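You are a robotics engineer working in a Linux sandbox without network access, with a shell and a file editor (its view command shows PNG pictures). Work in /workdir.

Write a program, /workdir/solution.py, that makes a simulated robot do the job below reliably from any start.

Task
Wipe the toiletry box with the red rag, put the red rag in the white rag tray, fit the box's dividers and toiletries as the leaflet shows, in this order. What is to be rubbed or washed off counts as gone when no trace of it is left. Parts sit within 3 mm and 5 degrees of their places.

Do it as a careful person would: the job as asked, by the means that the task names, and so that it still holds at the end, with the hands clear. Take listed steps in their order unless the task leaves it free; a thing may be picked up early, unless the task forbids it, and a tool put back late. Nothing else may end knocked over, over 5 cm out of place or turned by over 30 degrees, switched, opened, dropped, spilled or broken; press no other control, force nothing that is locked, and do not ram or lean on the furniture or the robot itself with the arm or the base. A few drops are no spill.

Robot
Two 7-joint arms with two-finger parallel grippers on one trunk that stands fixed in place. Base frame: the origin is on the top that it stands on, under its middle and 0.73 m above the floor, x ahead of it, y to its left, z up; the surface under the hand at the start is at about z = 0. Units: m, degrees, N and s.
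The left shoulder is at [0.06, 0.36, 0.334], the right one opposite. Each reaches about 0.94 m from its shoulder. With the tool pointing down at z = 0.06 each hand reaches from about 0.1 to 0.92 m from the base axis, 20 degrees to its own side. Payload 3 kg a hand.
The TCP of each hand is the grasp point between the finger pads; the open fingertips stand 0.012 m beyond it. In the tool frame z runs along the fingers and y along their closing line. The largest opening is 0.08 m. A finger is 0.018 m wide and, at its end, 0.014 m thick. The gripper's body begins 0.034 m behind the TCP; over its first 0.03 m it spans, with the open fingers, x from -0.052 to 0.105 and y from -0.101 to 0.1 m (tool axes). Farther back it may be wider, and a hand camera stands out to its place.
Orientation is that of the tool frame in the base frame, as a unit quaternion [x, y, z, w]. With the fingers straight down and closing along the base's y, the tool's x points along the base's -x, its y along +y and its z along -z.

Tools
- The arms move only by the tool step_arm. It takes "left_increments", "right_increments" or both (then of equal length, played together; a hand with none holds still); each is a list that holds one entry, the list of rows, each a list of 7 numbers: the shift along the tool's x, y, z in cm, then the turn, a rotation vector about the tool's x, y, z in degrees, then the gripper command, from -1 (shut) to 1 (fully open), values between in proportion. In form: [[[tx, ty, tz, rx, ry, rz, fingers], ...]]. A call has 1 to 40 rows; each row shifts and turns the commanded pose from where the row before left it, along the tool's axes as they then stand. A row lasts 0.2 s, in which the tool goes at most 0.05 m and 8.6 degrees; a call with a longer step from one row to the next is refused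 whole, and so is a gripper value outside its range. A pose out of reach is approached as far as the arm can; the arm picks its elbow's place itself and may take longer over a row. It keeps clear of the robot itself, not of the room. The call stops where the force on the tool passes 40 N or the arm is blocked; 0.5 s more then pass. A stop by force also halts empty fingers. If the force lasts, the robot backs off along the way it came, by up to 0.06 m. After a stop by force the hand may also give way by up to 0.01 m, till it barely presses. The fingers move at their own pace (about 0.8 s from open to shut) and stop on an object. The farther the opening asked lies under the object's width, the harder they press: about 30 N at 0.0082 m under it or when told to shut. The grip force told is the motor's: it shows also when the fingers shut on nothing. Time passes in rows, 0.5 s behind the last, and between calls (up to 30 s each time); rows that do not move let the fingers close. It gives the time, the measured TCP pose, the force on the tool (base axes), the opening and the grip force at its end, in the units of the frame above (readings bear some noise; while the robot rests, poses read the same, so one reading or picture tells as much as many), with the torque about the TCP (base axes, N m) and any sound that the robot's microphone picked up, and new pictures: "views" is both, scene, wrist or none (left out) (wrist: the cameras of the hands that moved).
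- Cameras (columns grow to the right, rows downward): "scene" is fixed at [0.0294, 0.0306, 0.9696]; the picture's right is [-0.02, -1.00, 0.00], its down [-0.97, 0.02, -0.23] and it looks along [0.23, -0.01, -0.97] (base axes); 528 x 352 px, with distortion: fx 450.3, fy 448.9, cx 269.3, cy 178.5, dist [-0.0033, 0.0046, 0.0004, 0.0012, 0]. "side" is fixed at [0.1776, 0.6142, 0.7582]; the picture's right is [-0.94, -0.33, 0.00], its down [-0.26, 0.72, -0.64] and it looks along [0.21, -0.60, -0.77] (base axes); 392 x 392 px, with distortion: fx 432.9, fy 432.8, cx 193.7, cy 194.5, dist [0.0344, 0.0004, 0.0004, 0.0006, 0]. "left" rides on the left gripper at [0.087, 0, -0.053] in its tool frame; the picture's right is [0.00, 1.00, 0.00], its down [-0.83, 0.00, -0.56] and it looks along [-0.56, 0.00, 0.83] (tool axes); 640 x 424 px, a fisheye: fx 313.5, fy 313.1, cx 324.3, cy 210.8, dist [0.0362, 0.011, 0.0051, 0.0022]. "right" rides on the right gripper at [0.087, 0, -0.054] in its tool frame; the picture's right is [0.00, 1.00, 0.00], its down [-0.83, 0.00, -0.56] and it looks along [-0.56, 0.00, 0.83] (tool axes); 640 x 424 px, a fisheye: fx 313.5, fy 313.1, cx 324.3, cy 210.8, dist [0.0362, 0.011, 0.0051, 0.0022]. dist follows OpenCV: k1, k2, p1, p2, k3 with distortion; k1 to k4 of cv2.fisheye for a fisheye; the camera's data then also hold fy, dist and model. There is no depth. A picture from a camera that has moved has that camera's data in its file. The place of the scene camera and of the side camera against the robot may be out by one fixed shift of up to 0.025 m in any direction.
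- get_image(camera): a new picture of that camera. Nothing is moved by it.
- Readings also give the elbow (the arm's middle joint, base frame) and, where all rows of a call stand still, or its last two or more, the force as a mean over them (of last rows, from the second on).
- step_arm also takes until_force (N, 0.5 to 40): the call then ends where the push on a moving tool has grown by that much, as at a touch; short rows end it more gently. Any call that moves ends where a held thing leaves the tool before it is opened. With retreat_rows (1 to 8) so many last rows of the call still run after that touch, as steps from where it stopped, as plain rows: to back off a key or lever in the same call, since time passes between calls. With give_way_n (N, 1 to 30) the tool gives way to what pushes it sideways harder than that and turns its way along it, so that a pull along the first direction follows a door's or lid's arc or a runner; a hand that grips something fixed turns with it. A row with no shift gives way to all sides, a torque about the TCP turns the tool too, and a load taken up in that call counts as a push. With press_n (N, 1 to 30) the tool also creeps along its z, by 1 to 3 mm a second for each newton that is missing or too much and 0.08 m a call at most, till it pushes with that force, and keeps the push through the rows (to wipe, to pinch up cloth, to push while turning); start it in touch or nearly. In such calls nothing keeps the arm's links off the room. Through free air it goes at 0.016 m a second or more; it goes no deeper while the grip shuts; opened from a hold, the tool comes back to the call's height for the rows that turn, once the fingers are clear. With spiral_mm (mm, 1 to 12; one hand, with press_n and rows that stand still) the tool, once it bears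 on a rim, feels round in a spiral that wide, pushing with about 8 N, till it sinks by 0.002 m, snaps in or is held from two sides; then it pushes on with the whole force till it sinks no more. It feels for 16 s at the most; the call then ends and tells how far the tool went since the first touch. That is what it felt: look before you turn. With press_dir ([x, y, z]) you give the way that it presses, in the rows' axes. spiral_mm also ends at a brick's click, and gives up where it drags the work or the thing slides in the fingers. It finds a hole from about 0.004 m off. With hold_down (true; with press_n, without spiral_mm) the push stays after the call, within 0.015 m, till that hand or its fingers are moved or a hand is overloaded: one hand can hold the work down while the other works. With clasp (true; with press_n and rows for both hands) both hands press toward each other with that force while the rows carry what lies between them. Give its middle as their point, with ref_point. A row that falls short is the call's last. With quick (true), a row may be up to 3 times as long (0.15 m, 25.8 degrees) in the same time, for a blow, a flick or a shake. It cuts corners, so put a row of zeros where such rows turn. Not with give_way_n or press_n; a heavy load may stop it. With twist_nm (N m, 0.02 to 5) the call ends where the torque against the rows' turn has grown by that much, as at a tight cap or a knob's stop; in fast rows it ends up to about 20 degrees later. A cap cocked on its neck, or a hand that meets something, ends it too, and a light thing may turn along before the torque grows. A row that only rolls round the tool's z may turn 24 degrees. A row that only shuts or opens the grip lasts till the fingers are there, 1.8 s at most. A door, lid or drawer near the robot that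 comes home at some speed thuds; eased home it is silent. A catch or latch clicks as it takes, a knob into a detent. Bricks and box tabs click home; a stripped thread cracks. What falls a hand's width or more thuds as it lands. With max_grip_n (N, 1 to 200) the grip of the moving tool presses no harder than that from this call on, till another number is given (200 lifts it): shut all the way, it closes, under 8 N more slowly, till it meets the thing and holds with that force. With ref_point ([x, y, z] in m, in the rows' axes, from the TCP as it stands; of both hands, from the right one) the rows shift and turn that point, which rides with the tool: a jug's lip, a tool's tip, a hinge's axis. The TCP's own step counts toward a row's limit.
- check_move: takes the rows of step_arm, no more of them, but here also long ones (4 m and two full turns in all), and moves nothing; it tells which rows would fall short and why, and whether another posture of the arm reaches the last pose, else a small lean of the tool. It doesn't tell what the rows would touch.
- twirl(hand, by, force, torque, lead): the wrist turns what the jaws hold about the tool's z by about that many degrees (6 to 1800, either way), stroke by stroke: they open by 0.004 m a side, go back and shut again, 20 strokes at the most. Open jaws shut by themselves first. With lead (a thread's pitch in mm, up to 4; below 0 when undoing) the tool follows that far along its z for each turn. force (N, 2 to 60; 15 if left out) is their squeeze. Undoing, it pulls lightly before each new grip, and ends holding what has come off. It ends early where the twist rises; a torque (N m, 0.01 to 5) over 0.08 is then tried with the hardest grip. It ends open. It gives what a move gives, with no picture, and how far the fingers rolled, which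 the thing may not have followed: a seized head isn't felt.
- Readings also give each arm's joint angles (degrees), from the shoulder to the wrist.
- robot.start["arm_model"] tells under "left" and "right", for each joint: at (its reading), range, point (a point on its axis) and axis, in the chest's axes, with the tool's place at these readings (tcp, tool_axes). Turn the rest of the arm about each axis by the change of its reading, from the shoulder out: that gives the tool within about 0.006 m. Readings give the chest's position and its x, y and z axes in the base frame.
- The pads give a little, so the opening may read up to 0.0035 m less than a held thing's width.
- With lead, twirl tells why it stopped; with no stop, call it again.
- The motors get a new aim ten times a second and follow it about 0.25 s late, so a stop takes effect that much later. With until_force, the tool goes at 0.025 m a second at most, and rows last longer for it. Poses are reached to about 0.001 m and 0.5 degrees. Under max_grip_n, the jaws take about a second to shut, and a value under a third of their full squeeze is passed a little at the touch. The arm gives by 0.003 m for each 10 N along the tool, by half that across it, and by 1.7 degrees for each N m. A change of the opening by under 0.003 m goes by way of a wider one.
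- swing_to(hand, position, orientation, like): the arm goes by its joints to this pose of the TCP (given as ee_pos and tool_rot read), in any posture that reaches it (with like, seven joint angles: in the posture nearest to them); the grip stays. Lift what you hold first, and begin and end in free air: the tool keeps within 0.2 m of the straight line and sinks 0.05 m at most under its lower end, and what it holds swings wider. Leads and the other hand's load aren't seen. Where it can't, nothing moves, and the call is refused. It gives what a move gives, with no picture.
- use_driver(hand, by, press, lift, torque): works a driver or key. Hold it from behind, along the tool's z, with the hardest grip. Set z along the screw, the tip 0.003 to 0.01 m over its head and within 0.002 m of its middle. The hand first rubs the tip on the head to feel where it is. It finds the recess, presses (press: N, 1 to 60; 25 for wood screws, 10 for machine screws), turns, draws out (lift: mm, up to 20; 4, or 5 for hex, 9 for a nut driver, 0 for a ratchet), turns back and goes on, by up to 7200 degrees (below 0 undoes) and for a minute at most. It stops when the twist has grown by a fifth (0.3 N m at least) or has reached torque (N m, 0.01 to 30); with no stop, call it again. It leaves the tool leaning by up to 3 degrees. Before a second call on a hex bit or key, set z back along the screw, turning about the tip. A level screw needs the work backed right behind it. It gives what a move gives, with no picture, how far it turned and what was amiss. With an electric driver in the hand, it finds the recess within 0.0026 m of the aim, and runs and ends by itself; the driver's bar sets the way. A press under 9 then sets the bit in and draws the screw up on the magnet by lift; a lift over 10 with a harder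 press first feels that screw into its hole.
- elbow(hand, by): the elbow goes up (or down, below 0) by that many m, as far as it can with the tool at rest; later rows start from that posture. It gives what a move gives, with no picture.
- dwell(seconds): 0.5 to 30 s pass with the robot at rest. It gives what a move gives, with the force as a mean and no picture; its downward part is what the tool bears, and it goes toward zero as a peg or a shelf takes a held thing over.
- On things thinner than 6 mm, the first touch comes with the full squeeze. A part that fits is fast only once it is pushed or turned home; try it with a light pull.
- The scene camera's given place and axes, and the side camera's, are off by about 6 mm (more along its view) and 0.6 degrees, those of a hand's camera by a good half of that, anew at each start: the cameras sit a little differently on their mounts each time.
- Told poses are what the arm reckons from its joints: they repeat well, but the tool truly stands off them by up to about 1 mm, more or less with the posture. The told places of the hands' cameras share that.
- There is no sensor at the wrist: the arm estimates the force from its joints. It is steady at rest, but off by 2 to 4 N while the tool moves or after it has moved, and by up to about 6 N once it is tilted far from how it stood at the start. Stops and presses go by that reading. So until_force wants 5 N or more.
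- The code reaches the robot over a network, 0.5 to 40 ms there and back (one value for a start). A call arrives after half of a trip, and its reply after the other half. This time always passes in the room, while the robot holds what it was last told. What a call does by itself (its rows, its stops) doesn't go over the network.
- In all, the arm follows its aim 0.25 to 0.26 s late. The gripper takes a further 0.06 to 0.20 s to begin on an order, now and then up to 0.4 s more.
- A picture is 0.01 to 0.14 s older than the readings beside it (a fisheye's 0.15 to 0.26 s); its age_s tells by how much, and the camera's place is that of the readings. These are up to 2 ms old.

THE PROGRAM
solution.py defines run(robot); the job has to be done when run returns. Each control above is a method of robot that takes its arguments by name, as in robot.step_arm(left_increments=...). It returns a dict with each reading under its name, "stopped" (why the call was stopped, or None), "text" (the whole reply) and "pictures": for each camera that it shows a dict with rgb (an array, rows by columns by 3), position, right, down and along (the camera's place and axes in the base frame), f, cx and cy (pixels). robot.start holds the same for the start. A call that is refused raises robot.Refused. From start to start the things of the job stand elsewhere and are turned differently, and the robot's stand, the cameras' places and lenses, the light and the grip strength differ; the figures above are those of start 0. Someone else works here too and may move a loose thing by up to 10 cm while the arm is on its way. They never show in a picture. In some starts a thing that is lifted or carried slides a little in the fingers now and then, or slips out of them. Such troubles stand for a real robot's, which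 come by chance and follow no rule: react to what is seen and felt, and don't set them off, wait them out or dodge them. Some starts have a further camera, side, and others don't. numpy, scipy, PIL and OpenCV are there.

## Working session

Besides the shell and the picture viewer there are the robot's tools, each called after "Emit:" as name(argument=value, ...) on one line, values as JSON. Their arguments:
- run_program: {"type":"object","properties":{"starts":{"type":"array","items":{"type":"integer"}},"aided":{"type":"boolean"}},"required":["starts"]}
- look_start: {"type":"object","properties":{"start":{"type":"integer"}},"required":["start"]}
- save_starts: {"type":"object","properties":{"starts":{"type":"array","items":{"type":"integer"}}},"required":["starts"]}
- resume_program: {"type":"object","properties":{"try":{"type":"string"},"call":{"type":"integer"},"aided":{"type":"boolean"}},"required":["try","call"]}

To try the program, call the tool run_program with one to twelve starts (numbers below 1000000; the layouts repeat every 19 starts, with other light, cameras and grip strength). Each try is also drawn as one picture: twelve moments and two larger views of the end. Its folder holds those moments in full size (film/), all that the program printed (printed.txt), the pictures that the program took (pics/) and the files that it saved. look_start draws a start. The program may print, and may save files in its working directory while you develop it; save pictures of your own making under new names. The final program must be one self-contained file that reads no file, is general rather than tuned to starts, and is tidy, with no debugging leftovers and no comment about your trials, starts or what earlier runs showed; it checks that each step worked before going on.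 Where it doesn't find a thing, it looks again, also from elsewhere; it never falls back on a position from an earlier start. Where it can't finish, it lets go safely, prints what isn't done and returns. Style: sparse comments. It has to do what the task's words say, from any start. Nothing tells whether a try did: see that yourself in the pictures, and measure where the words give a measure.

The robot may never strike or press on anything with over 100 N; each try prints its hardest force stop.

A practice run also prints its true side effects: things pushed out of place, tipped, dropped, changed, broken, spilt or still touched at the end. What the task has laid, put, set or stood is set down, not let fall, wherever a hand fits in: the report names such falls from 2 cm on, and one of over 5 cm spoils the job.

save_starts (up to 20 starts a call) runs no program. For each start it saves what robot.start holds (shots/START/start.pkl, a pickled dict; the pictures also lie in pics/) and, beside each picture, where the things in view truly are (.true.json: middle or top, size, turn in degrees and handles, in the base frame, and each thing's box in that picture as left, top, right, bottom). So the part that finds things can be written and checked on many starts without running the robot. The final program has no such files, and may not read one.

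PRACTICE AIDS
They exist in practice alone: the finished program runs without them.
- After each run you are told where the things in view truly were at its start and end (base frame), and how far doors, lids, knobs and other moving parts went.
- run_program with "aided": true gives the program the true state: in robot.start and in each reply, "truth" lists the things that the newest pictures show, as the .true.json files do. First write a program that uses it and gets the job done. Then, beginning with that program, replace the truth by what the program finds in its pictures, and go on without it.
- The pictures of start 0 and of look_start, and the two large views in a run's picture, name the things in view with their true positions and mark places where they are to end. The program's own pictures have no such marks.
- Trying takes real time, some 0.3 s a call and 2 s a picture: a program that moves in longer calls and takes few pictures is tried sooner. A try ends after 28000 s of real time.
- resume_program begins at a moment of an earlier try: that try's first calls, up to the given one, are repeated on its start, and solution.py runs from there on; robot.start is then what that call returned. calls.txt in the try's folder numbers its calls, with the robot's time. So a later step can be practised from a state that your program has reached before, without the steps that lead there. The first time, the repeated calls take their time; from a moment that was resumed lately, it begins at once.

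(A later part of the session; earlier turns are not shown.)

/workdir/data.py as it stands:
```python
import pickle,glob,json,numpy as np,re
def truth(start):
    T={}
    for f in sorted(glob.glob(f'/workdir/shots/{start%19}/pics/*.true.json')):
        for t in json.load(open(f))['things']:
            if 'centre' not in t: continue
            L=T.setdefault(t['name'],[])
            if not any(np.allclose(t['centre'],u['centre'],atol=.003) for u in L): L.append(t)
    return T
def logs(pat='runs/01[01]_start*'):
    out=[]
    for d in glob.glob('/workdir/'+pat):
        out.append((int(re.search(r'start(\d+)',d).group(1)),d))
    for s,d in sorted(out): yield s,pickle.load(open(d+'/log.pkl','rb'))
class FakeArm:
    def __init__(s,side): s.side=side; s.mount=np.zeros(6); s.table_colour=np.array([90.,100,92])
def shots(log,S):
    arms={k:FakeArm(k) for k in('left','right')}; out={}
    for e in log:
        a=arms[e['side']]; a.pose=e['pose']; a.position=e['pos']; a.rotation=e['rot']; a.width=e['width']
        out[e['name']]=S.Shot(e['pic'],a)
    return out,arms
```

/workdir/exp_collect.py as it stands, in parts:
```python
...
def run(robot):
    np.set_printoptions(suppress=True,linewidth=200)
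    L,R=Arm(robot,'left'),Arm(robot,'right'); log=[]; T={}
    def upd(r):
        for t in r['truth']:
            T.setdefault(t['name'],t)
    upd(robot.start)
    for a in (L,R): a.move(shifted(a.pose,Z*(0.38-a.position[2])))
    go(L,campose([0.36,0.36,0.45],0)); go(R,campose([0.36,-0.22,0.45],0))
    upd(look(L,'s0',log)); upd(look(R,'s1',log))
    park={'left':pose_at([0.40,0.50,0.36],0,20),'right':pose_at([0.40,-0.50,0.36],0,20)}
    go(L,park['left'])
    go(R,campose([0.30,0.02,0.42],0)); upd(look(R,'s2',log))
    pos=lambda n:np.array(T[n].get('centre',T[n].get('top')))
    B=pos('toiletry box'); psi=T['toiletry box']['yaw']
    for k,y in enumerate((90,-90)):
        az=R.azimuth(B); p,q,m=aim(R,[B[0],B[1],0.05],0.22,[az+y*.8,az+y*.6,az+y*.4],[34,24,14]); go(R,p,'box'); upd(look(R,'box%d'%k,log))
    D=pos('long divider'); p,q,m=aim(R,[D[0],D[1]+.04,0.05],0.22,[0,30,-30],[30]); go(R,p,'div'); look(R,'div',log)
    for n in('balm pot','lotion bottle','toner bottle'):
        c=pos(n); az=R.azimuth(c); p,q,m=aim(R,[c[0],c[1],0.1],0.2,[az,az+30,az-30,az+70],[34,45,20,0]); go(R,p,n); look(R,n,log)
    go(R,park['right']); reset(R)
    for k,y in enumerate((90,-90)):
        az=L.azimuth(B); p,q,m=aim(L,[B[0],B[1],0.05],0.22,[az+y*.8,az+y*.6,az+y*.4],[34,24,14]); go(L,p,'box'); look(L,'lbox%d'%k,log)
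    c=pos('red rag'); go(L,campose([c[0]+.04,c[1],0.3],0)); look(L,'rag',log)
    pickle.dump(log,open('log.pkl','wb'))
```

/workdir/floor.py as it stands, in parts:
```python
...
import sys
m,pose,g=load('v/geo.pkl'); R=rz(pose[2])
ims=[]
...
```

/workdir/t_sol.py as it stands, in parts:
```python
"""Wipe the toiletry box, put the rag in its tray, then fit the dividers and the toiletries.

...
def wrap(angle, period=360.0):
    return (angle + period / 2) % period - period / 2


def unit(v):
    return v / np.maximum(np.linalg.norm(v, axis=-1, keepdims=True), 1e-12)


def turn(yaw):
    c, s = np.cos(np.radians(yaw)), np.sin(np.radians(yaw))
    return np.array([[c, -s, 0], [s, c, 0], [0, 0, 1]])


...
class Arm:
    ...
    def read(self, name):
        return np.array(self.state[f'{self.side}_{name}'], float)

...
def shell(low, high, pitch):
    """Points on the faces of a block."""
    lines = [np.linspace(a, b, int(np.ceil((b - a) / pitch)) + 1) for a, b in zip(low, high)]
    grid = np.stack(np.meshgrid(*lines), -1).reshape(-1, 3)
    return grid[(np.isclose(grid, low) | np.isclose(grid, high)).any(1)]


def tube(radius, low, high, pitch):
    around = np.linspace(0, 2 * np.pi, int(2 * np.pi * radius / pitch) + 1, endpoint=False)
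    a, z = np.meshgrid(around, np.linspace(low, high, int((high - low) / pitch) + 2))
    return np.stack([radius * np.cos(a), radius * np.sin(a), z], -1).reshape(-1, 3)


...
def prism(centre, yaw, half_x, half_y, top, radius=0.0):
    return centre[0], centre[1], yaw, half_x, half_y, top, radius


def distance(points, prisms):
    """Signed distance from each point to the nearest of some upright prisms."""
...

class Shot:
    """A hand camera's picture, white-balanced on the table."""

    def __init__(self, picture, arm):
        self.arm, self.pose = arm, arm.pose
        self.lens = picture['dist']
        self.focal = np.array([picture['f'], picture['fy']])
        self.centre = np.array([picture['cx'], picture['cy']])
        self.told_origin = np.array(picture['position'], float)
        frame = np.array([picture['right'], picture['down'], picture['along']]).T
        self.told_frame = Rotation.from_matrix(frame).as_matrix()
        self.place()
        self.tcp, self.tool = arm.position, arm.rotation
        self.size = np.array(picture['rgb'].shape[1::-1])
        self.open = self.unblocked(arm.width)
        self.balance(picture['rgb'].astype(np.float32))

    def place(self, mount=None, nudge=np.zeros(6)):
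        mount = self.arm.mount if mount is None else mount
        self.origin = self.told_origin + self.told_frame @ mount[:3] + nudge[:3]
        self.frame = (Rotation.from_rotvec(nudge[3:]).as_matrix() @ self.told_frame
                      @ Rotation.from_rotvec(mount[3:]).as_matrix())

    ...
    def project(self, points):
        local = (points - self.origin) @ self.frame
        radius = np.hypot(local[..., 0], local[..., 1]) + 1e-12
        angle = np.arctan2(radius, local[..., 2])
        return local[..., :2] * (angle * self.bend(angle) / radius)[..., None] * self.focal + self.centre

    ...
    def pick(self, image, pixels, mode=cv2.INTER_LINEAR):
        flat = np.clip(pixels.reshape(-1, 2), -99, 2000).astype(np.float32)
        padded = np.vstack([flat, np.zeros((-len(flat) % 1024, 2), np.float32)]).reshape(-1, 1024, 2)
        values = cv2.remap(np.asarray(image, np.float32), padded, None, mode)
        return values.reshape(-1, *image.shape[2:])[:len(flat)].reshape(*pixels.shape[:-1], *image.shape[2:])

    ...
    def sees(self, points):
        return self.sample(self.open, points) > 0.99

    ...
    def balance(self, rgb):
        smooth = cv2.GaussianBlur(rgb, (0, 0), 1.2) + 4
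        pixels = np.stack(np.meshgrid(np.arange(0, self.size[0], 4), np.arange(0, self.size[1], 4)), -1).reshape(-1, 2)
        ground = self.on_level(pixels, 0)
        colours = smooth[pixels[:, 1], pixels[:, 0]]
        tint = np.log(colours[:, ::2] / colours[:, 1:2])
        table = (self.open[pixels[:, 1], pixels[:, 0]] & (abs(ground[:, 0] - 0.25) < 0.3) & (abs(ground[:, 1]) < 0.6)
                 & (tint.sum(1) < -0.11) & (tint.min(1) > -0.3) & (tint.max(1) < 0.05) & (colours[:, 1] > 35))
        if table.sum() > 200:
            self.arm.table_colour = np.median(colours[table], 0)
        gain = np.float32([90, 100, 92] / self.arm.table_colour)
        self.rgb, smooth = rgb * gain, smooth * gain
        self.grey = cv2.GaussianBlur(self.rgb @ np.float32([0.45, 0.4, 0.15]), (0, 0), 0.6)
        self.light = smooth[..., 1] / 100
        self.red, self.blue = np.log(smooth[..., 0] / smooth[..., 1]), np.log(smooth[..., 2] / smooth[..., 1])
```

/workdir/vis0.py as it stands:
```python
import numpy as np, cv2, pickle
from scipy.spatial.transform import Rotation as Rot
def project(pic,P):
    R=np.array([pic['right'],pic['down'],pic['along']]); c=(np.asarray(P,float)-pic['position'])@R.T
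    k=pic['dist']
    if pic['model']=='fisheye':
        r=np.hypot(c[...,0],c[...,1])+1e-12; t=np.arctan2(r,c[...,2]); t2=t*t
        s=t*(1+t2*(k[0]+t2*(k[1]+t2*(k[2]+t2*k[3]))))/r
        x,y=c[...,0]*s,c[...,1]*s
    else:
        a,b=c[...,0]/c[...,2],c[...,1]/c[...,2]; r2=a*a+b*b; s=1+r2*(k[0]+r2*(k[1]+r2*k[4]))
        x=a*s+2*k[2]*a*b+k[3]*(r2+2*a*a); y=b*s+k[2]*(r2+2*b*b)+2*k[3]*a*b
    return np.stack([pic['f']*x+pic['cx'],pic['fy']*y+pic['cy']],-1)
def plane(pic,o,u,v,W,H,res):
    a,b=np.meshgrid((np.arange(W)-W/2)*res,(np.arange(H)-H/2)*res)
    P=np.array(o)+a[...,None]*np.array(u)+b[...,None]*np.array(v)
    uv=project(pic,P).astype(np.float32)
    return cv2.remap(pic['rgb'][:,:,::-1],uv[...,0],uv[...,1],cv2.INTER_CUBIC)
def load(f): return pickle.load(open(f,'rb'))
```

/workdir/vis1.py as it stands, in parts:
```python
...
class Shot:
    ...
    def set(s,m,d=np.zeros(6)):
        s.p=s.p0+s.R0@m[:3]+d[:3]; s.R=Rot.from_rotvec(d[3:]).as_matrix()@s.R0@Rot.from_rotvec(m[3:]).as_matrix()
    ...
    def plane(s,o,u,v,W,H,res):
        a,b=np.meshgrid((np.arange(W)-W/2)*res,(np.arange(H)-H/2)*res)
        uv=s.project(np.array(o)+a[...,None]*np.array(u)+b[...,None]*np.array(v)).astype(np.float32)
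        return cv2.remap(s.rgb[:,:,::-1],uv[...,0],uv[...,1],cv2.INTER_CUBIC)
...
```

View /workdir/v/m.png

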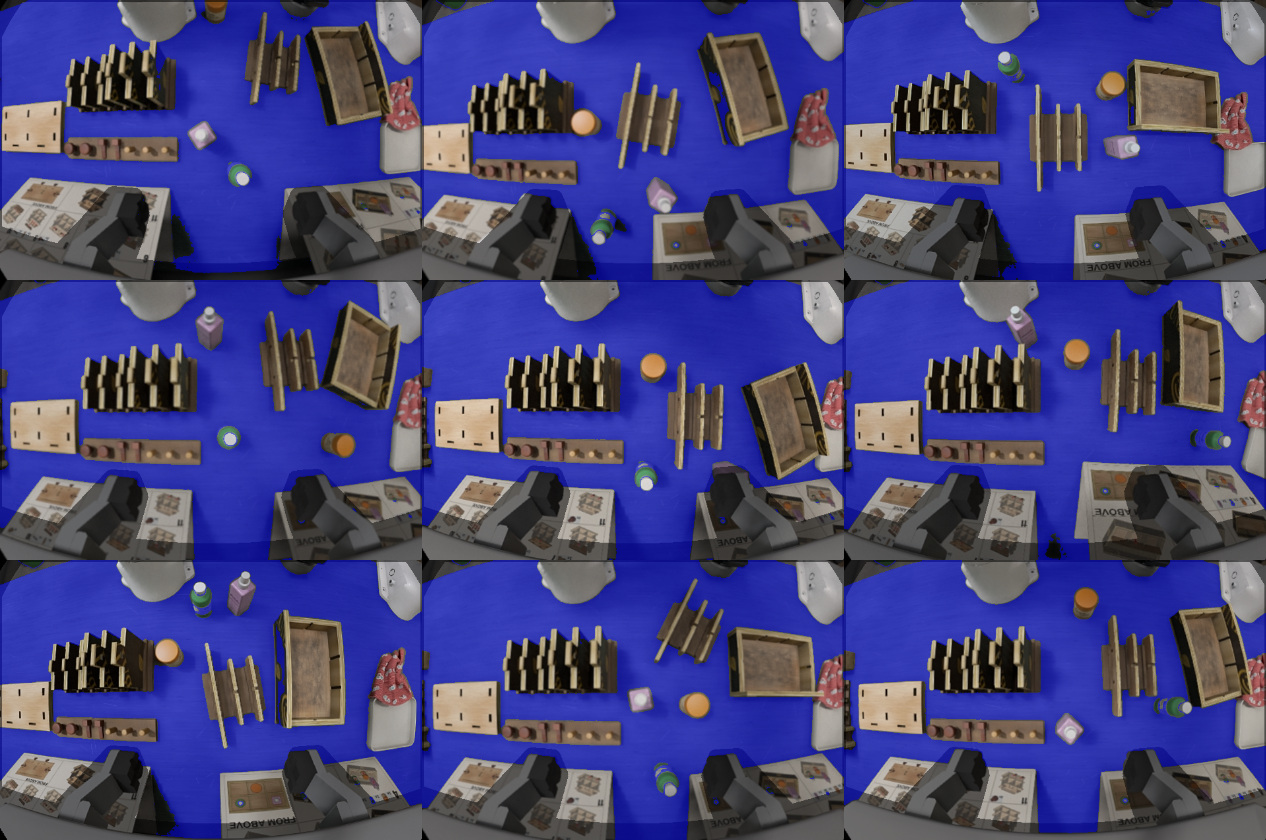

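```bash
cd /workdir && python3 - <<'EOF'
from vis1 import *
m,pose,g=pickle.load(open('v/geo.pkl','rb'))
out=[]
for f,c,off in(('t0',(0.407,-0.053),0),('t1',(0.319,-0.285),0.0175),('t2',(0.184,-0.281),0)):
    s=Shot(load('runs/009_start0/%s.pkl'%f)['pic'],'right'); s.set(m['right'])
    c=np.array([*c,0.08]); d=s.p-c; d[2]=0; d/=np.linalg.norm(d); u=np.cross([0,0,1],d); print(s.p)
    im=s.plane(c,u,[0,0,-1],400,800,.0002)
    for z in range(0,160,10): y=int(400-(z-80)*5); cv2.line(im,(0,y),(400 if z%50==0 else 30,y),(255,255,0),1); cv2.putText(im,str(z),(32,y+4),0,.4,(255,255,0))
    for x in range(-30,31,10): cv2.line(im,(200+x*5,0),(200+x*5,800),(0,255,255),1) if abs(x) in(10,20) else 0
    out.append(im)
cv2.imwrite('v/m.png',np.hstack(out))
from data import *
import t_sol as S
ims=[]
for s,log in list(logs())[:5]:
    T=truth(s); sh,_=shots(log,S); row=[]
    for n,z in(('balm pot',.068),('lotion bottle',.11),('toner bottle',.11)):
        a,b=np.meshgrid(*[np.arange(-125,125)*.0003]*2); P=np.stack([a,-b,a*0],-1)+[*T[n][0]['centre'][:2],z]
        row.append(np.clip(sh[n].pick(sh[n].rgb,sh[n].project(P),cv2.INTER_CUBIC),0,255)[:,:,::-1])
    ims.append(np.vstack(row))
cv2.imwrite('v/m2.png',np.hstack(ims))
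EOF
```

```text
[ 0.27643045 -0.04075273  0.12953205]
[ 0.32863667 -0.11717229  0.1481273 ]
[ 0.2480293  -0.10636053  0.15668475][ WARN:0@1.258] global loadsave.cpp:1063 imwrite_ Unsupported depth image for selected encoder is fallbacked to CV_8U.
```

View /workdir/v/m.png

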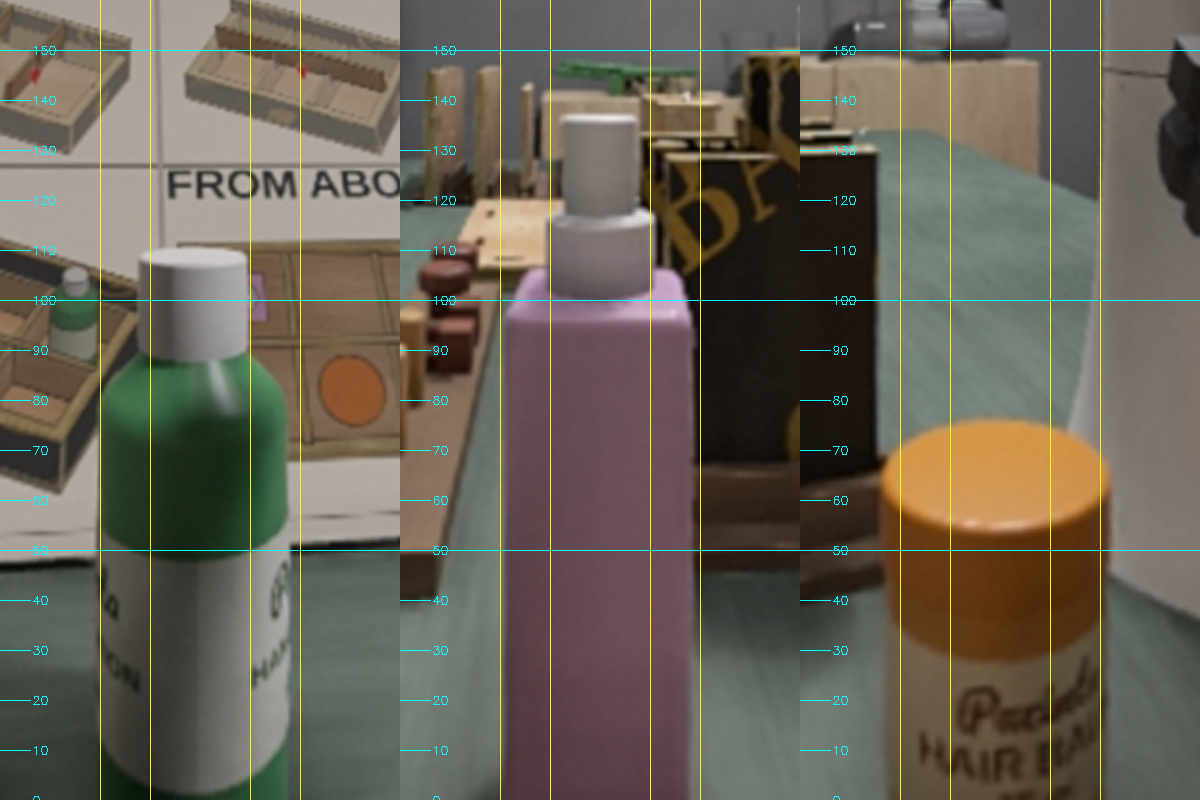

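View /workdir/v/m2.png

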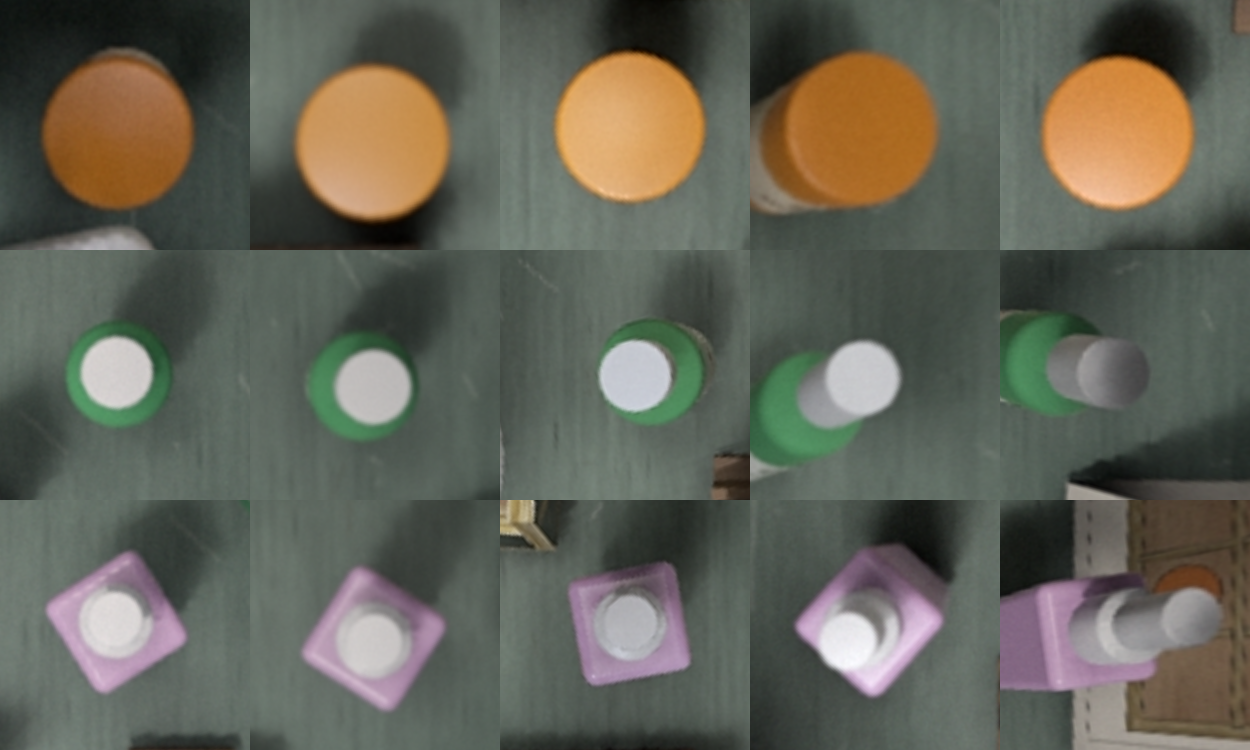

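```bash
cd /workdir
python3 - <<'EOF'
s=open('src/d_shot.py').read()
s=s.replace("""        self.grey = cv2.GaussianBlur(self.rgb @ np.float32([0.45, 0.4, 0.15]), (0, 0), 0.6)
        self.light = smooth[..., 1] / 100
        self.red, self.blue = np.log(smooth[..., 0] / smooth[..., 1]), np.log(smooth[..., 2] / smooth[..., 1])
""","""        self.light = smooth[..., 1] / 100
        self.red, self.blue = np.log(smooth[..., 0] / smooth[..., 1]), np.log(smooth[..., 2] / smooth[..., 1])

    def channel(self, name):
        if name not in self.channels:
            self.channels[name] = cv2.GaussianBlur(self.rgb @ np.float32(CHANNELS[name]), (0, 0), 0.6)
        return self.channels[name]

    def likeness(self, name):
        return np.float32(LIKENESS[name](self.red, self.blue, self.light))
""")
s=s.replace("""        self.arm, self.pose = arm, arm.pose
""","""        self.arm, self.pose, self.channels = arm, arm.pose, {}
""")
s=s.replace("""
class Shot:""","""
def ramp(value, low, high):
    return np.clip((value - low) / (high - low), 0, 1)


# Mixes of red, green and blue in which a thing stands out bright.
CHANNELS = {'grey': [0.45, 0.4, 0.15], 'white': [0.2, 0, 0.8], 'orange': [1, 0, -1],
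            'green': [-1, 2, -1], 'pink': [0.8, -2, 1.2]}

# From 0 to 1, given log(red / green), log(blue / green) and the brightness against the table's.
LIKENESS = {
    'table': lambda r, b, v: (abs(r + b + 0.19) < 0.09) & (abs(r - b + 0.02) < 0.13) & (v > 0.25),
    'plywood': lambda r, b, v: ramp(v, 0.75, 1.4) * ramp(r - b, 0.12, 0.22) * ramp(r - b, 0.6, 0.45),
    'white': lambda r, b, v: ramp(v, 0.7, 1.2) * ramp(np.hypot(r, b), 0.12, 0.07),
    'orange': lambda r, b, v: ramp(r - b, 0.38, 0.6) * ramp(b, -0.1, -0.2) * ramp(v, 0.3, 0.5),
    'green': lambda r, b, v: ramp(r + b, -0.3, -0.5) * ramp(r, -0.1, -0.2),
    'pink': lambda r, b, v: ramp(b, 0.03, 0.08) * ramp(r, 0.03, 0.08) * ramp(r - b, 0.3, 0.2),
    'red': lambda r, b, v: ramp(r, 0.3, 0.45) * ramp(b, -0.25, -0.15),
}


class Shot:""",1)
open('src/d_shot.py','w').write(s)
EOF
cat > src/e_things.py <<'EOF'

def line(a, b, count):
    return np.array(a, float) + np.outer((np.arange(count) + 0.5) / count, np.subtract(b, a))


def ring(radius, count=24):
    a = np.linspace(0, 2 * np.pi, count, endpoint=False)
    return radius * np.stack([np.cos(a), np.sin(a), 0 * a], -1)


def frame_of(half_x, half_y, pitch=0.003):
    return shell([-half_x, -half_y], [half_x, half_y], pitch)


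def edge(a, b, inward, count, channel='grey'):
    """Samples of a straight edge: points, tangents, ways to the bright side, channel."""
    return line(a, b, count), np.tile(unit(np.subtract(b, a)), (count, 1)), np.tile(inward, (count, 1)), channel


def cylinder_outline(eye, radius, low, high, channel, ends=(True, True)):
    out = ring(1, 36)
    facing = out @ eye > radius
    edges = []
    for wanted, height, arc in zip(ends, (low, high), (facing == (eye[2] > low), facing != (eye[2] > high))):
        if wanted:
            edges.append((out[arc] * radius + Z * height, np.cross(Z, out[arc]), -out[arc], channel))
    away = np.hypot(*eye[:2])
    if away > 2 * radius:
        for side in (-1, 1):
            n = turn(side * np.degrees(np.arccos(radius / away))) @ [*eye[:2] / away, 0]
            edges.append(edge(n * radius + Z * low, n * radius + Z * high, -n, int((high - low) / 0.0025), channel))
    return edges


class Thing:
    """A rigid thing with its origin under its middle. Blocks are (low corner, high corner)."""
    is_round = False
    foot = 0.0
    yaws = [0]
    least_score = 0.5
    symmetry = 360

    def __init__(self, name):
        self.name, self.position, self.rotation = name, None, np.eye(3)

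    def put(self, position, yaw=0.0):
        self.position, self.rotation = np.array(position, float), turn(yaw)

    @property
    def yaw(self):
        return np.degrees(np.arctan2(self.rotation[1, 0], self.rotation[0, 0]))

    def world(self, points):
        return self.position + np.asarray(points) @ self.rotation.T

    def local(self, points):
        return (points - self.position) @ self.rotation

    def surface(self):
        if self.is_round:
            return np.vstack([tube(high[0], low[2], high[2], 0.01) for low, high in self.blocks])
        return np.vstack([shell(low, high, 0.01) for low, high in self.blocks])

    def prisms(self):
        if self.rotation[2, 2] < 0.98:
            points = self.world(self.surface())
            centre, (a, b), yaw = cv2.minAreaRect(np.float32(points[:, :2]))
            return [prism(centre, yaw, a / 2, b / 2, points[:, 2].max())]
        parts = []
        for low, high in np.array(self.blocks):
            half, top = (high - low) / 2, self.position[2] + high[2]
            size = (0, 0, top, half[0]) if self.is_round else (half[0], half[1], top)
            parts.append(prism(self.world((low + high) / 2), self.yaw, *size))
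        return parts

    def hides(self, points, eye):
        blocks, start = np.array(self.blocks), self.local(points)[:, None]
        ray = self.local(eye) - start
        ray = np.where(abs(ray) < 1e-9, 1e-9, ray)
        a, b = (blocks[:, 0] + 2e-4 - start) / ray, (blocks[:, 1] - 2e-4 - start) / ray
        enter, leave = np.minimum(a, b).max(-1), np.maximum(a, b).min(-1)
        return ((enter < leave) & (leave > 0) & (enter < 1)).any(1)


def column(half, low, high):
    return [-half, -half, low], [half, half, high]


class Box(Thing):
    """x runs along the box and +y points at its tall wall."""
    L, W, INNER_L, INNER_W, SLOT_END = 0.115, 0.075, 0.103, 0.063, 0.066
    FLOOR, RIM, TALL, SLOT_X, SLOT_HALF = 0.006, 0.05, 0.08, 0.03435, 0.0036
    blocks = [([-L, -W, 0], [L, -INNER_W, RIM]), ([-L, INNER_W, 0], [L, W, RIM]), ([-L, SLOT_END, 0], [L, W, TALL]),
              ([-L, -W, 0], [-INNER_L, W, RIM]), ([INNER_L, -W, 0], [L, W, RIM])]
    yaws = range(0, 360, 3)
    least_score = 0.35

    def pattern(self):
        low_rim = frame_of(0.109, 0.069)
        beside = np.vstack([frame_of(0.123, 0.083), frame_of(0.095, 0.055)])
        return [('plywood', self.RIM, low_rim[low_rim[:, 1] < 0.055], 0.7),
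                ('plywood', self.RIM, beside[beside[:, 1] < 0.04], -0.6),
                ('plywood', self.TALL, line([-0.113, 0.0705], [0.113, 0.0705], 70), 0.3),
                ('plywood', self.TALL, line([-0.113, 0.083], [0.113, 0.083], 70), -0.2)]

    def edges(self, eye, fine):
        L, W, l, w, wall, rim, tall = self.L, self.W, self.INNER_L, self.INNER_W, self.SLOT_END, self.RIM, self.TALL
        floor, slot, half = self.FLOOR, self.SLOT_X, self.SLOT_HALF
        edges = [edge([-L, -W, rim], [L, -W, rim], Y, 36), edge([-L, W, tall], [L, W, tall], -Y, 30),
                 edge([-L, wall, tall], [L, wall, tall], Y, 30)]
        edges += [edge([s * L, -W, rim], [s * L, w, rim], -s * X, 24) for s in (-1, 1)]
        for a, b in ((0.003 - l, -slot - 0.006), (0.006 - slot, slot - 0.006), (slot + 0.006, l - 0.003)):
            edges.append(edge([a, -w, rim], [b, -w, rim], -Y, 8))
            if fine:
                edges.append(edge([a, wall, rim], [b, wall, rim], -Y, 6))
                edges += [edge([a, s * w, floor], [b, s * w, floor], -s * Y, 4) for s in (-1, 1)]
        for s, t in ((-1, -1), (-1, 1), (1, -1), (1, 1)):
            edges.append(edge([s * l, t * 0.006, rim], [s * l, t * 0.06, rim], s * X, 8))
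            if fine:
                edges.append(edge([s * l, t * 0.007, floor], [s * l, t * 0.06, floor], -s * X, 4))
                if t * (eye[1] - t * half) > -0.004:
                    edges.append(edge([s * l, t * half, floor + 0.004], [s * l, t * half, rim - 0.003], t * Y, 5))
                for u in (-1, 1):
                    x = t * slot + u * half
                    if u * (eye[0] - x) > -0.004:
                        edges.append(edge([x, s * w, floor + 0.004], [x, s * w, rim - 0.003], u * X, 5))
        return edges


class Divider(Thing):
    HEIGHT, HALF = 0.044, 0.003
    foot = 0.008
    yaws = range(0, 180, 3)
    least_score = 0.3
    symmetry = 180

    def __init__(self, name, length):
        super().__init__(name)
        self.reach, self.is_short = length / 2, length < 0.17
        self.blocks = [([-self.reach, -self.HALF, 0], [self.reach, self.HALF, self.HEIGHT])]

    def pattern(self):
        def strip(a, b, y=0.0):
            return line([a, y], [b, y], int((b - a) / 0.002))

        top, r = self.foot + self.HEIGHT, self.reach
        return [('plywood', top, strip(-r, r), 0.6),
                ('plywood', top, np.vstack([strip(-r, 0.02 - r), strip(r - 0.02, r)]), 0.4),
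                ('plywood', top, np.vstack([strip(-r, r, 0.01), strip(-r, r, -0.01)]), -0.7),
                ('plywood', top, np.vstack([strip(-r - 0.025, -r - 0.004), strip(r + 0.004, r + 0.025)]), -0.8)]

    def edges(self, eye, fine):
        r, h, top = self.reach, self.HALF, self.HEIGHT
        edges = []
        for s in (-1, 1):
            edges += [edge([s * 0.006, t * h, top], [s * (r - 0.002), t * h, top], -t * Y, 16) for t in (-1, 1)]
            edges.append(edge([s * r, -h / 2, top], [s * r, h / 2, top], -s * X, 4))
            if self.is_short and fine and s * eye[0] > -0.02:
                edges.append(edge([s * 0.0036, -h / 2, top], [s * 0.0036, h / 2, top], s * X, 3))
        return edges


class Balm(Thing):
    is_round, width, height = True, 0.046, 0.068
    blocks = [column(0.023, 0, 0.068)]

    def pattern(self):
        disc = np.vstack([ring(0.018), ring(0.01, 12)])
        return [('orange', 0.068, disc, 0.6), ('orange', 0.048, disc, 0.4), ('orange', 0.068, ring(0.031), -0.5)]

    def edges(self, eye, fine):
        return (cylinder_outline(eye, 0.023, 0.052, 0.0675, 'orange', (False, True))
                + cylinder_outline(eye, 0.0225, 0.041, 0.05, 'orange', (True, False)))


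class Lotion(Thing):
    is_round, width, height = True, 0.038, 0.11
    blocks = [column(0.019, 0, 0.086), column(0.011, 0.086, 0.11)]

    def pattern(self):
        return [('green', 0.074, ring(0.0155), 0.65), ('white', 0.11, ring(0.006, 12), 0.35),
                ('green', 0.074, ring(0.03), -0.3)]

    def edges(self, eye, fine):
        return (cylinder_outline(eye, 0.011, 0.092, 0.1095, 'white')
                + cylinder_outline(eye, 0.019, 0.058, 0.078, 'green'))


class Toner(Thing):
    width, height = 0.035, 0.138
    blocks = [column(0.0175, 0, 0.1045), column(0.0105, 0.1045, 0.118), column(0.0077, 0.118, 0.138)]
    yaws = range(0, 90, 10)
    symmetry = 90

    def pattern(self):
        return [('pink', 0.1, frame_of(0.014, 0.014), 0.45), ('pink', 0.06, frame_of(0.015, 0.015), 0.3),
                ('white', 0.136, ring(0.004, 8), 0.25), ('pink', 0.1, frame_of(0.023, 0.023), -0.3)]

    def edges(self, eye, fine):
        half, top = 0.0171, 0.1035
        edges = cylinder_outline(eye, 0.0077, 0.119, 0.1375, 'white', (False, True))
        for n in ring(1, 4):
            t = np.cross(Z, n)
            if (n @ eye > half) != (eye[2] > top):
                edges.append(edge(n * half - t * 0.013 + Z * top, n * half + t * 0.013 + Z * top, -n, 10, 'pink'))
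            if (n @ eye > half) != (t @ eye > half):
                corner = (n + t) * 0.0168
                edges.append(edge(corner + Z * 0.045, corner + Z * 0.098, -unit(n + t), 10, 'pink'))
        return edges


class Tray(Thing):
    blocks = [([-0.09, -0.07, 0], [0.09, 0.07, 0.025])]
    yaws = range(0, 180, 3)
    symmetry = 180
    least_score = 0.6

    def pattern(self):
        return [('white', 0.022, frame_of(0.083, 0.063), 0.4), ('white', 0.01, frame_of(0.05, 0.035), 0.3),
                ('white', 0.022, frame_of(0.098, 0.078), -0.3), ('table', 0.022, frame_of(0.098, 0.078), 0.3)]

EOF
cat > src/f_find.py <<'EOF'

class Grid:
    def __init__(self, low, high, pitch):
        self.pitch = pitch
        lines = [np.arange(a, b, pitch) for a, b in zip(low, high)]
        self.points = np.stack([*np.meshgrid(*lines, indexing='ij'), np.zeros([len(v) for v in lines])], -1)

    def view(self, shots, likeness, height):
        """The mean likeness of a level plane, over the pictures that show each spot."""
        total, count = 0, 0.05
        for shot in shots:
            pixels = shot.project(self.points + Z * height)
            seen = shot.pick(shot.open, pixels)
            total, count = total + seen * shot.pick(shot.likeness(likeness), pixels), count + seen
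        return np.float32(total / count)

    def kernel(self, points, yaw):
        cells = points[:, :2] @ turn(yaw)[:2, :2].T / self.pitch
        half = int(abs(cells).max()) + 2
        kernel = np.zeros((2 * half + 1, 2 * half + 1), np.float32)
        base = np.floor(cells).astype(int)
        for corner in ((0, 0), (0, 1), (1, 0), (1, 1)):
            np.add.at(kernel, tuple((base + corner + half).T), (1 - abs(cells - base - corner)).prod(1))
        return kernel / len(points)


TABLE = Grid([-0.04, -0.5], [0.66, 0.6], 0.003)


def candidates(thing, shots, allowed, lift=0.0, count=4):
    """The best places for the thing's pattern, as (score, position, yaw)."""
    pattern = thing.pattern()
    views = {key: TABLE.view(shots, key[0], key[1] + lift) for key in {layer[:2] for layer in pattern}}
    scores = np.array([sum(weight * cv2.filter2D(views[likeness, height], -1, TABLE.kernel(points, yaw))
                           for likeness, height, points, weight in pattern) for yaw in thing.yaws])
    best, found = np.where(allowed, scores.max(0), -1), []
    while len(found) < count and best.max() > thing.least_score:
        cell = np.unravel_index(best.argmax(), best.shape)
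        point = TABLE.points[cell]
        found.append((best[cell], point + Z * (thing.foot + lift), thing.yaws[scores[:, cell[0], cell[1]].argmax()]))
        best[np.linalg.norm(TABLE.points - point, axis=-1) < 0.025] = -1
    return found


def observe(thing, shot, reach, others):
    """Finds the thing's edges within so many pixels of where they should be.

    Gives the model points, the pixels, the edge normals and the number of points that should show.
    """
    parts = [e for e in thing.edges(thing.local(shot.origin), reach < 3.5) if len(e[0])]
    model, tangent, inward = (np.vstack([e[i] for e in parts]) for i in range(3))
    channels = np.concatenate([[e[3]] * len(e[0]) for e in parts])
    points = thing.world(model)
    pixels = shot.project(points)
    along = unit(shot.project(thing.world(model + 1e-4 * tangent)) - pixels)
    normal = along[:, ::-1] * [1, -1]
    normal *= np.sign(((shot.project(thing.world(model + 1e-4 * inward)) - pixels) * normal).sum(1))[:, None]
    shown = shot.sees(points)
    for other in [*others, *([thing] if isinstance(thing, Box) else [])]:
        shown &= ~other.hides(points, shot.origin)

    steps = np.arange(-reach - 1, reach + 1.01, 0.25)
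    patch = (pixels[:, None, None] + normal[:, None, None] * steps[:, None, None]
             + along[:, None, None] * np.array([[-1.5], [0], [1.5]]))
    profile = np.zeros(patch.shape[:2])
    for name in set(channels):
        profile[channels == name] = shot.pick(shot.channel(name), patch[channels == name], cv2.INTER_CUBIC).mean(-1)
    slope, steps, rows = profile[:, 4:] - profile[:, :-4], steps[2:-2], np.arange(len(model))
    k = (slope * np.exp(-0.5 * (steps / reach) ** 2))[:, 1:-1].argmax(1) + 1
    for _ in range(3):
        here = slope[rows, k]
        k = np.clip(k + (slope[rows, k + 1] > here) - (slope[rows, k - 1] > here), 1, len(steps) - 2)
    before, peak, after = slope[rows, k - 1], slope[rows, k], slope[rows, k + 1]
    offset = steps[k] + 0.25 * np.clip(0.5 * (before - after) / np.minimum(before - 2 * peak + after, -1e-6), -1, 1)
    good = shown & (peak > np.maximum(2.5, 0.05 * profile[rows, k + 2])) & (abs(offset) < reach)
    # Bright things look a little larger than they are.
    return model[good], (pixels + normal * (offset[:, None] + 0.2))[good], normal[good], shown.sum()


def misfit(thing, shot, seen):
    model, pixels, normal, _ = seen
    return ((shot.project(thing.world(model)) - pixels) * normal).sum(1)


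def descend(residuals, x, scale):
    """Robust Gauss-Newton steps; x has a prior of zero mean and unit spread."""
    base = residuals(x)
    jac = np.stack([(residuals(x + 1e-3 * e) - base) / 1e-3 for e in np.eye(len(x))], -1)
    step = np.zeros(len(x))
    for _ in range(6):
        weight = 1 / (1 + ((base + jac @ step) / scale) ** 2) / 0.6 ** 2
        step = -np.linalg.solve(jac.T * weight @ jac + np.eye(len(x)), jac.T * weight @ base + x)
    return x + step


def spread(x=0.0, y=0.0, z=0.0, roll=0.0, pitch=0.0, yaw=0.0):
    return np.array([x, y, z, *np.radians([roll, pitch, yaw])])


def fit(thing, shots, freedom, reaches=(6, 4, 2.5, 1.5, 1.5), others=(), pivot=np.zeros(3)):
    """Moves the thing onto its edges. Gives the share of them that agree, and their number."""
    centre, rotation, free = thing.world(pivot), thing.rotation, np.flatnonzero(freedom)

    def residuals(x):
        change = np.zeros(6)
        change[free] = x * freedom[free]
        thing.rotation = rotation @ Rotation.from_rotvec(change[3:]).as_matrix()
        thing.position = centre + rotation @ change[:3] - thing.rotation @ pivot
        return np.concatenate([misfit(thing, shot, s) for shot, s in zip(shots, seen)])

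    x = np.zeros(len(free))
    for reach in reaches:
        seen = [observe(thing, shot, reach, others) for shot in shots]
        x = descend(residuals, x, reach / 4)
        errors = residuals(x)
    agree = int((abs(errors) < 0.8).sum())
    return agree / max(1, sum(s[3] for s in seen)), agree


def calibrate(box, shots, others=()):
    """Finds how the hand cameras sit on their mounts from several views of the box."""
    arms = list({shot.arm.side: shot.arm for shot in shots}.values())
    position, yaw = box.position.copy(), box.yaw
    mount, play = spread(0.003, 0.003, 0.004, 0.4, 0.4, 0.4), spread(0.0005, 0.0005, 0.0005, 0.08, 0.08, 0.08)

    def residuals(x):
        box.put(position + x[:3] * [0.02, 0.02, 0.0006], yaw + 5 * x[3])
        values = x[4:].reshape(-1, 6)
        for arm, value in zip(arms, values):
            arm.mount = value * mount
        for shot, value in zip(shots, values[len(arms):]):
            shot.place(value * play)
        return np.concatenate([misfit(box, shot, s) for shot, s in zip(shots, seen)])

    x = np.zeros(4 + 6 * (len(arms) + len(shots)))
    for shot in shots:
        shot.arm.mount = np.zeros(6)
        shot.place()
    for reach in (10, 7, 5, 4, 2.5, 1.5, 1.5):
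        seen = [observe(box, shot, reach, others) for shot in shots]
        x = descend(residuals, x, reach / 4)
        residuals(x)
    return [(abs(misfit(box, shot, s)) < 0.8).sum() / max(s[3], 1) for shot, s in zip(shots, seen)]

EOF
python3 - <<'EOF'
s=open('/workdir/src/d_shot.py').read()
s=s.replace("""    def place(self, mount=None, nudge=np.zeros(6)):
        mount = self.arm.mount if mount is None else mount
""","""    def place(self, nudge=np.zeros(6)):
        mount = self.arm.mount
""")
open('/workdir/src/d_shot.py','w').write(s)
EOF
cat > test_vis.py <<'EOF'
import os; os.system('cat src/[a-f]_*.py > t_sol.py')
from data import *
import t_sol as S, time
from t_sol import *
np.set_printoptions(suppress=True,linewidth=220,precision=1)
ALL=np.ones(TABLE.points.shape[:2],bool)
for s,log in logs():
    T=truth(s); sh,arms=shots(log,S); t=time.time()
    box=Box('b'); c=candidates(box,[sh['s0'],sh['s1'],sh['s2']],ALL)
    box.put(*c[0][1:]); cal=[sh[k] for k in 's0 s1 s2 box0 box1 lbox0 lbox1'.split()]
    q=calibrate(box,cal); o=T['toiletry box'][0]
    print('==',s,'box',np.round([x[0] for x in c],2),(box.position-[*o['centre'][:2],0])*1e3,'%.2f'%wrap(box.yaw-o['yaw']),np.int32(np.array(q)*100),arms['left'].mount*1e3,arms['right'].mount*1e3,'%.1fs'%(time.time()-t))
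    for k in sh:
        if sh[k] not in cal: sh[k].place()
    out=distance(TABLE.points,[prism(box.position,box.yaw,.115,.075,1)])>0.01
    line_=''
    for th,n,v in((Balm('b'),'balm pot','balm pot'),(Lotion('l'),'lotion bottle','lotion bottle'),(Toner('t'),'toner bottle','toner bottle'),(Divider('l',.211),'long divider','div'),(Divider('s',.131),'short divider','div'),(Tray('t'),'white rag tray',None)):
        c=candidates(th,cal[:3],out); r=[]
        for sc,p,y in c:
            th.put(p,y); o=min(T[n],key=lambda o:np.linalg.norm(o['centre'][:2]-p[:2])); e0=np.linalg.norm(o['centre'][:2]-p[:2])*1e3
            if v is None: r.append('%.2f e%.0f a%.0f'%(sc,e0,wrap(y-o['yaw'],180))); continue
            fr=spread(.01,.01,0,0,0,0 if th.is_round else 10)
            qa=fit(th,cal[:3],fr,others=[box]); e1=np.linalg.norm(o['centre'][:2]-th.position[:2])*1e3
            if e1>20: r.append('%.2f X q%.2f'%(sc,qa[0])); continue
            qb=fit(th,[sh[v]],fr,others=[box]); e2=np.linalg.norm(o['centre'][:2]-th.position[:2])*1e3
            r.append('%.2f e%.0f q%.2f e%.1f q%.2f e%.1f'%(sc,e0,qa[0],e1,qb[0],e2)+('' if th.is_round else ' a%.1f'%wrap(th.yaw-o['yaw'],th.symmetry)))
        line_+='  '+n[:4]+': '+' | '.join(r)+('\n' if n[:4] in('tone',) else '')
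    print(line_)
EOF
python3 test_vis.py
```

```text
Traceback (most recent call last):
  File "/workdir/test_vis.py", line 9, in <module>
    box=Box('b'); c=candidates(box,[sh['s0'],sh['s1'],sh['s2']],ALL)
                    ~~~~~~~~~~^^^^^^^^^^^^^^^^^^^^^^^^^^^^^^^^^^^^^^
  File "/workdir/t_sol.py", line 585, in candidates
    pattern = thing.pattern()
  File "/workdir/t_sol.py", line 431, in pattern
    low_rim = frame_of(0.109, 0.069)
  File "/workdir/t_sol.py", line 344, in frame_of
    return shell([-half_x, -half_y], [half_x, half_y], pitch)
  File "/workdir/t_sol.py", line 159, in shell
    grid = np.stack(np.meshgrid(*lines), -1).reshape(-1, 3)
ValueError: cannot reshape array of size 6956 into shape (3)
```

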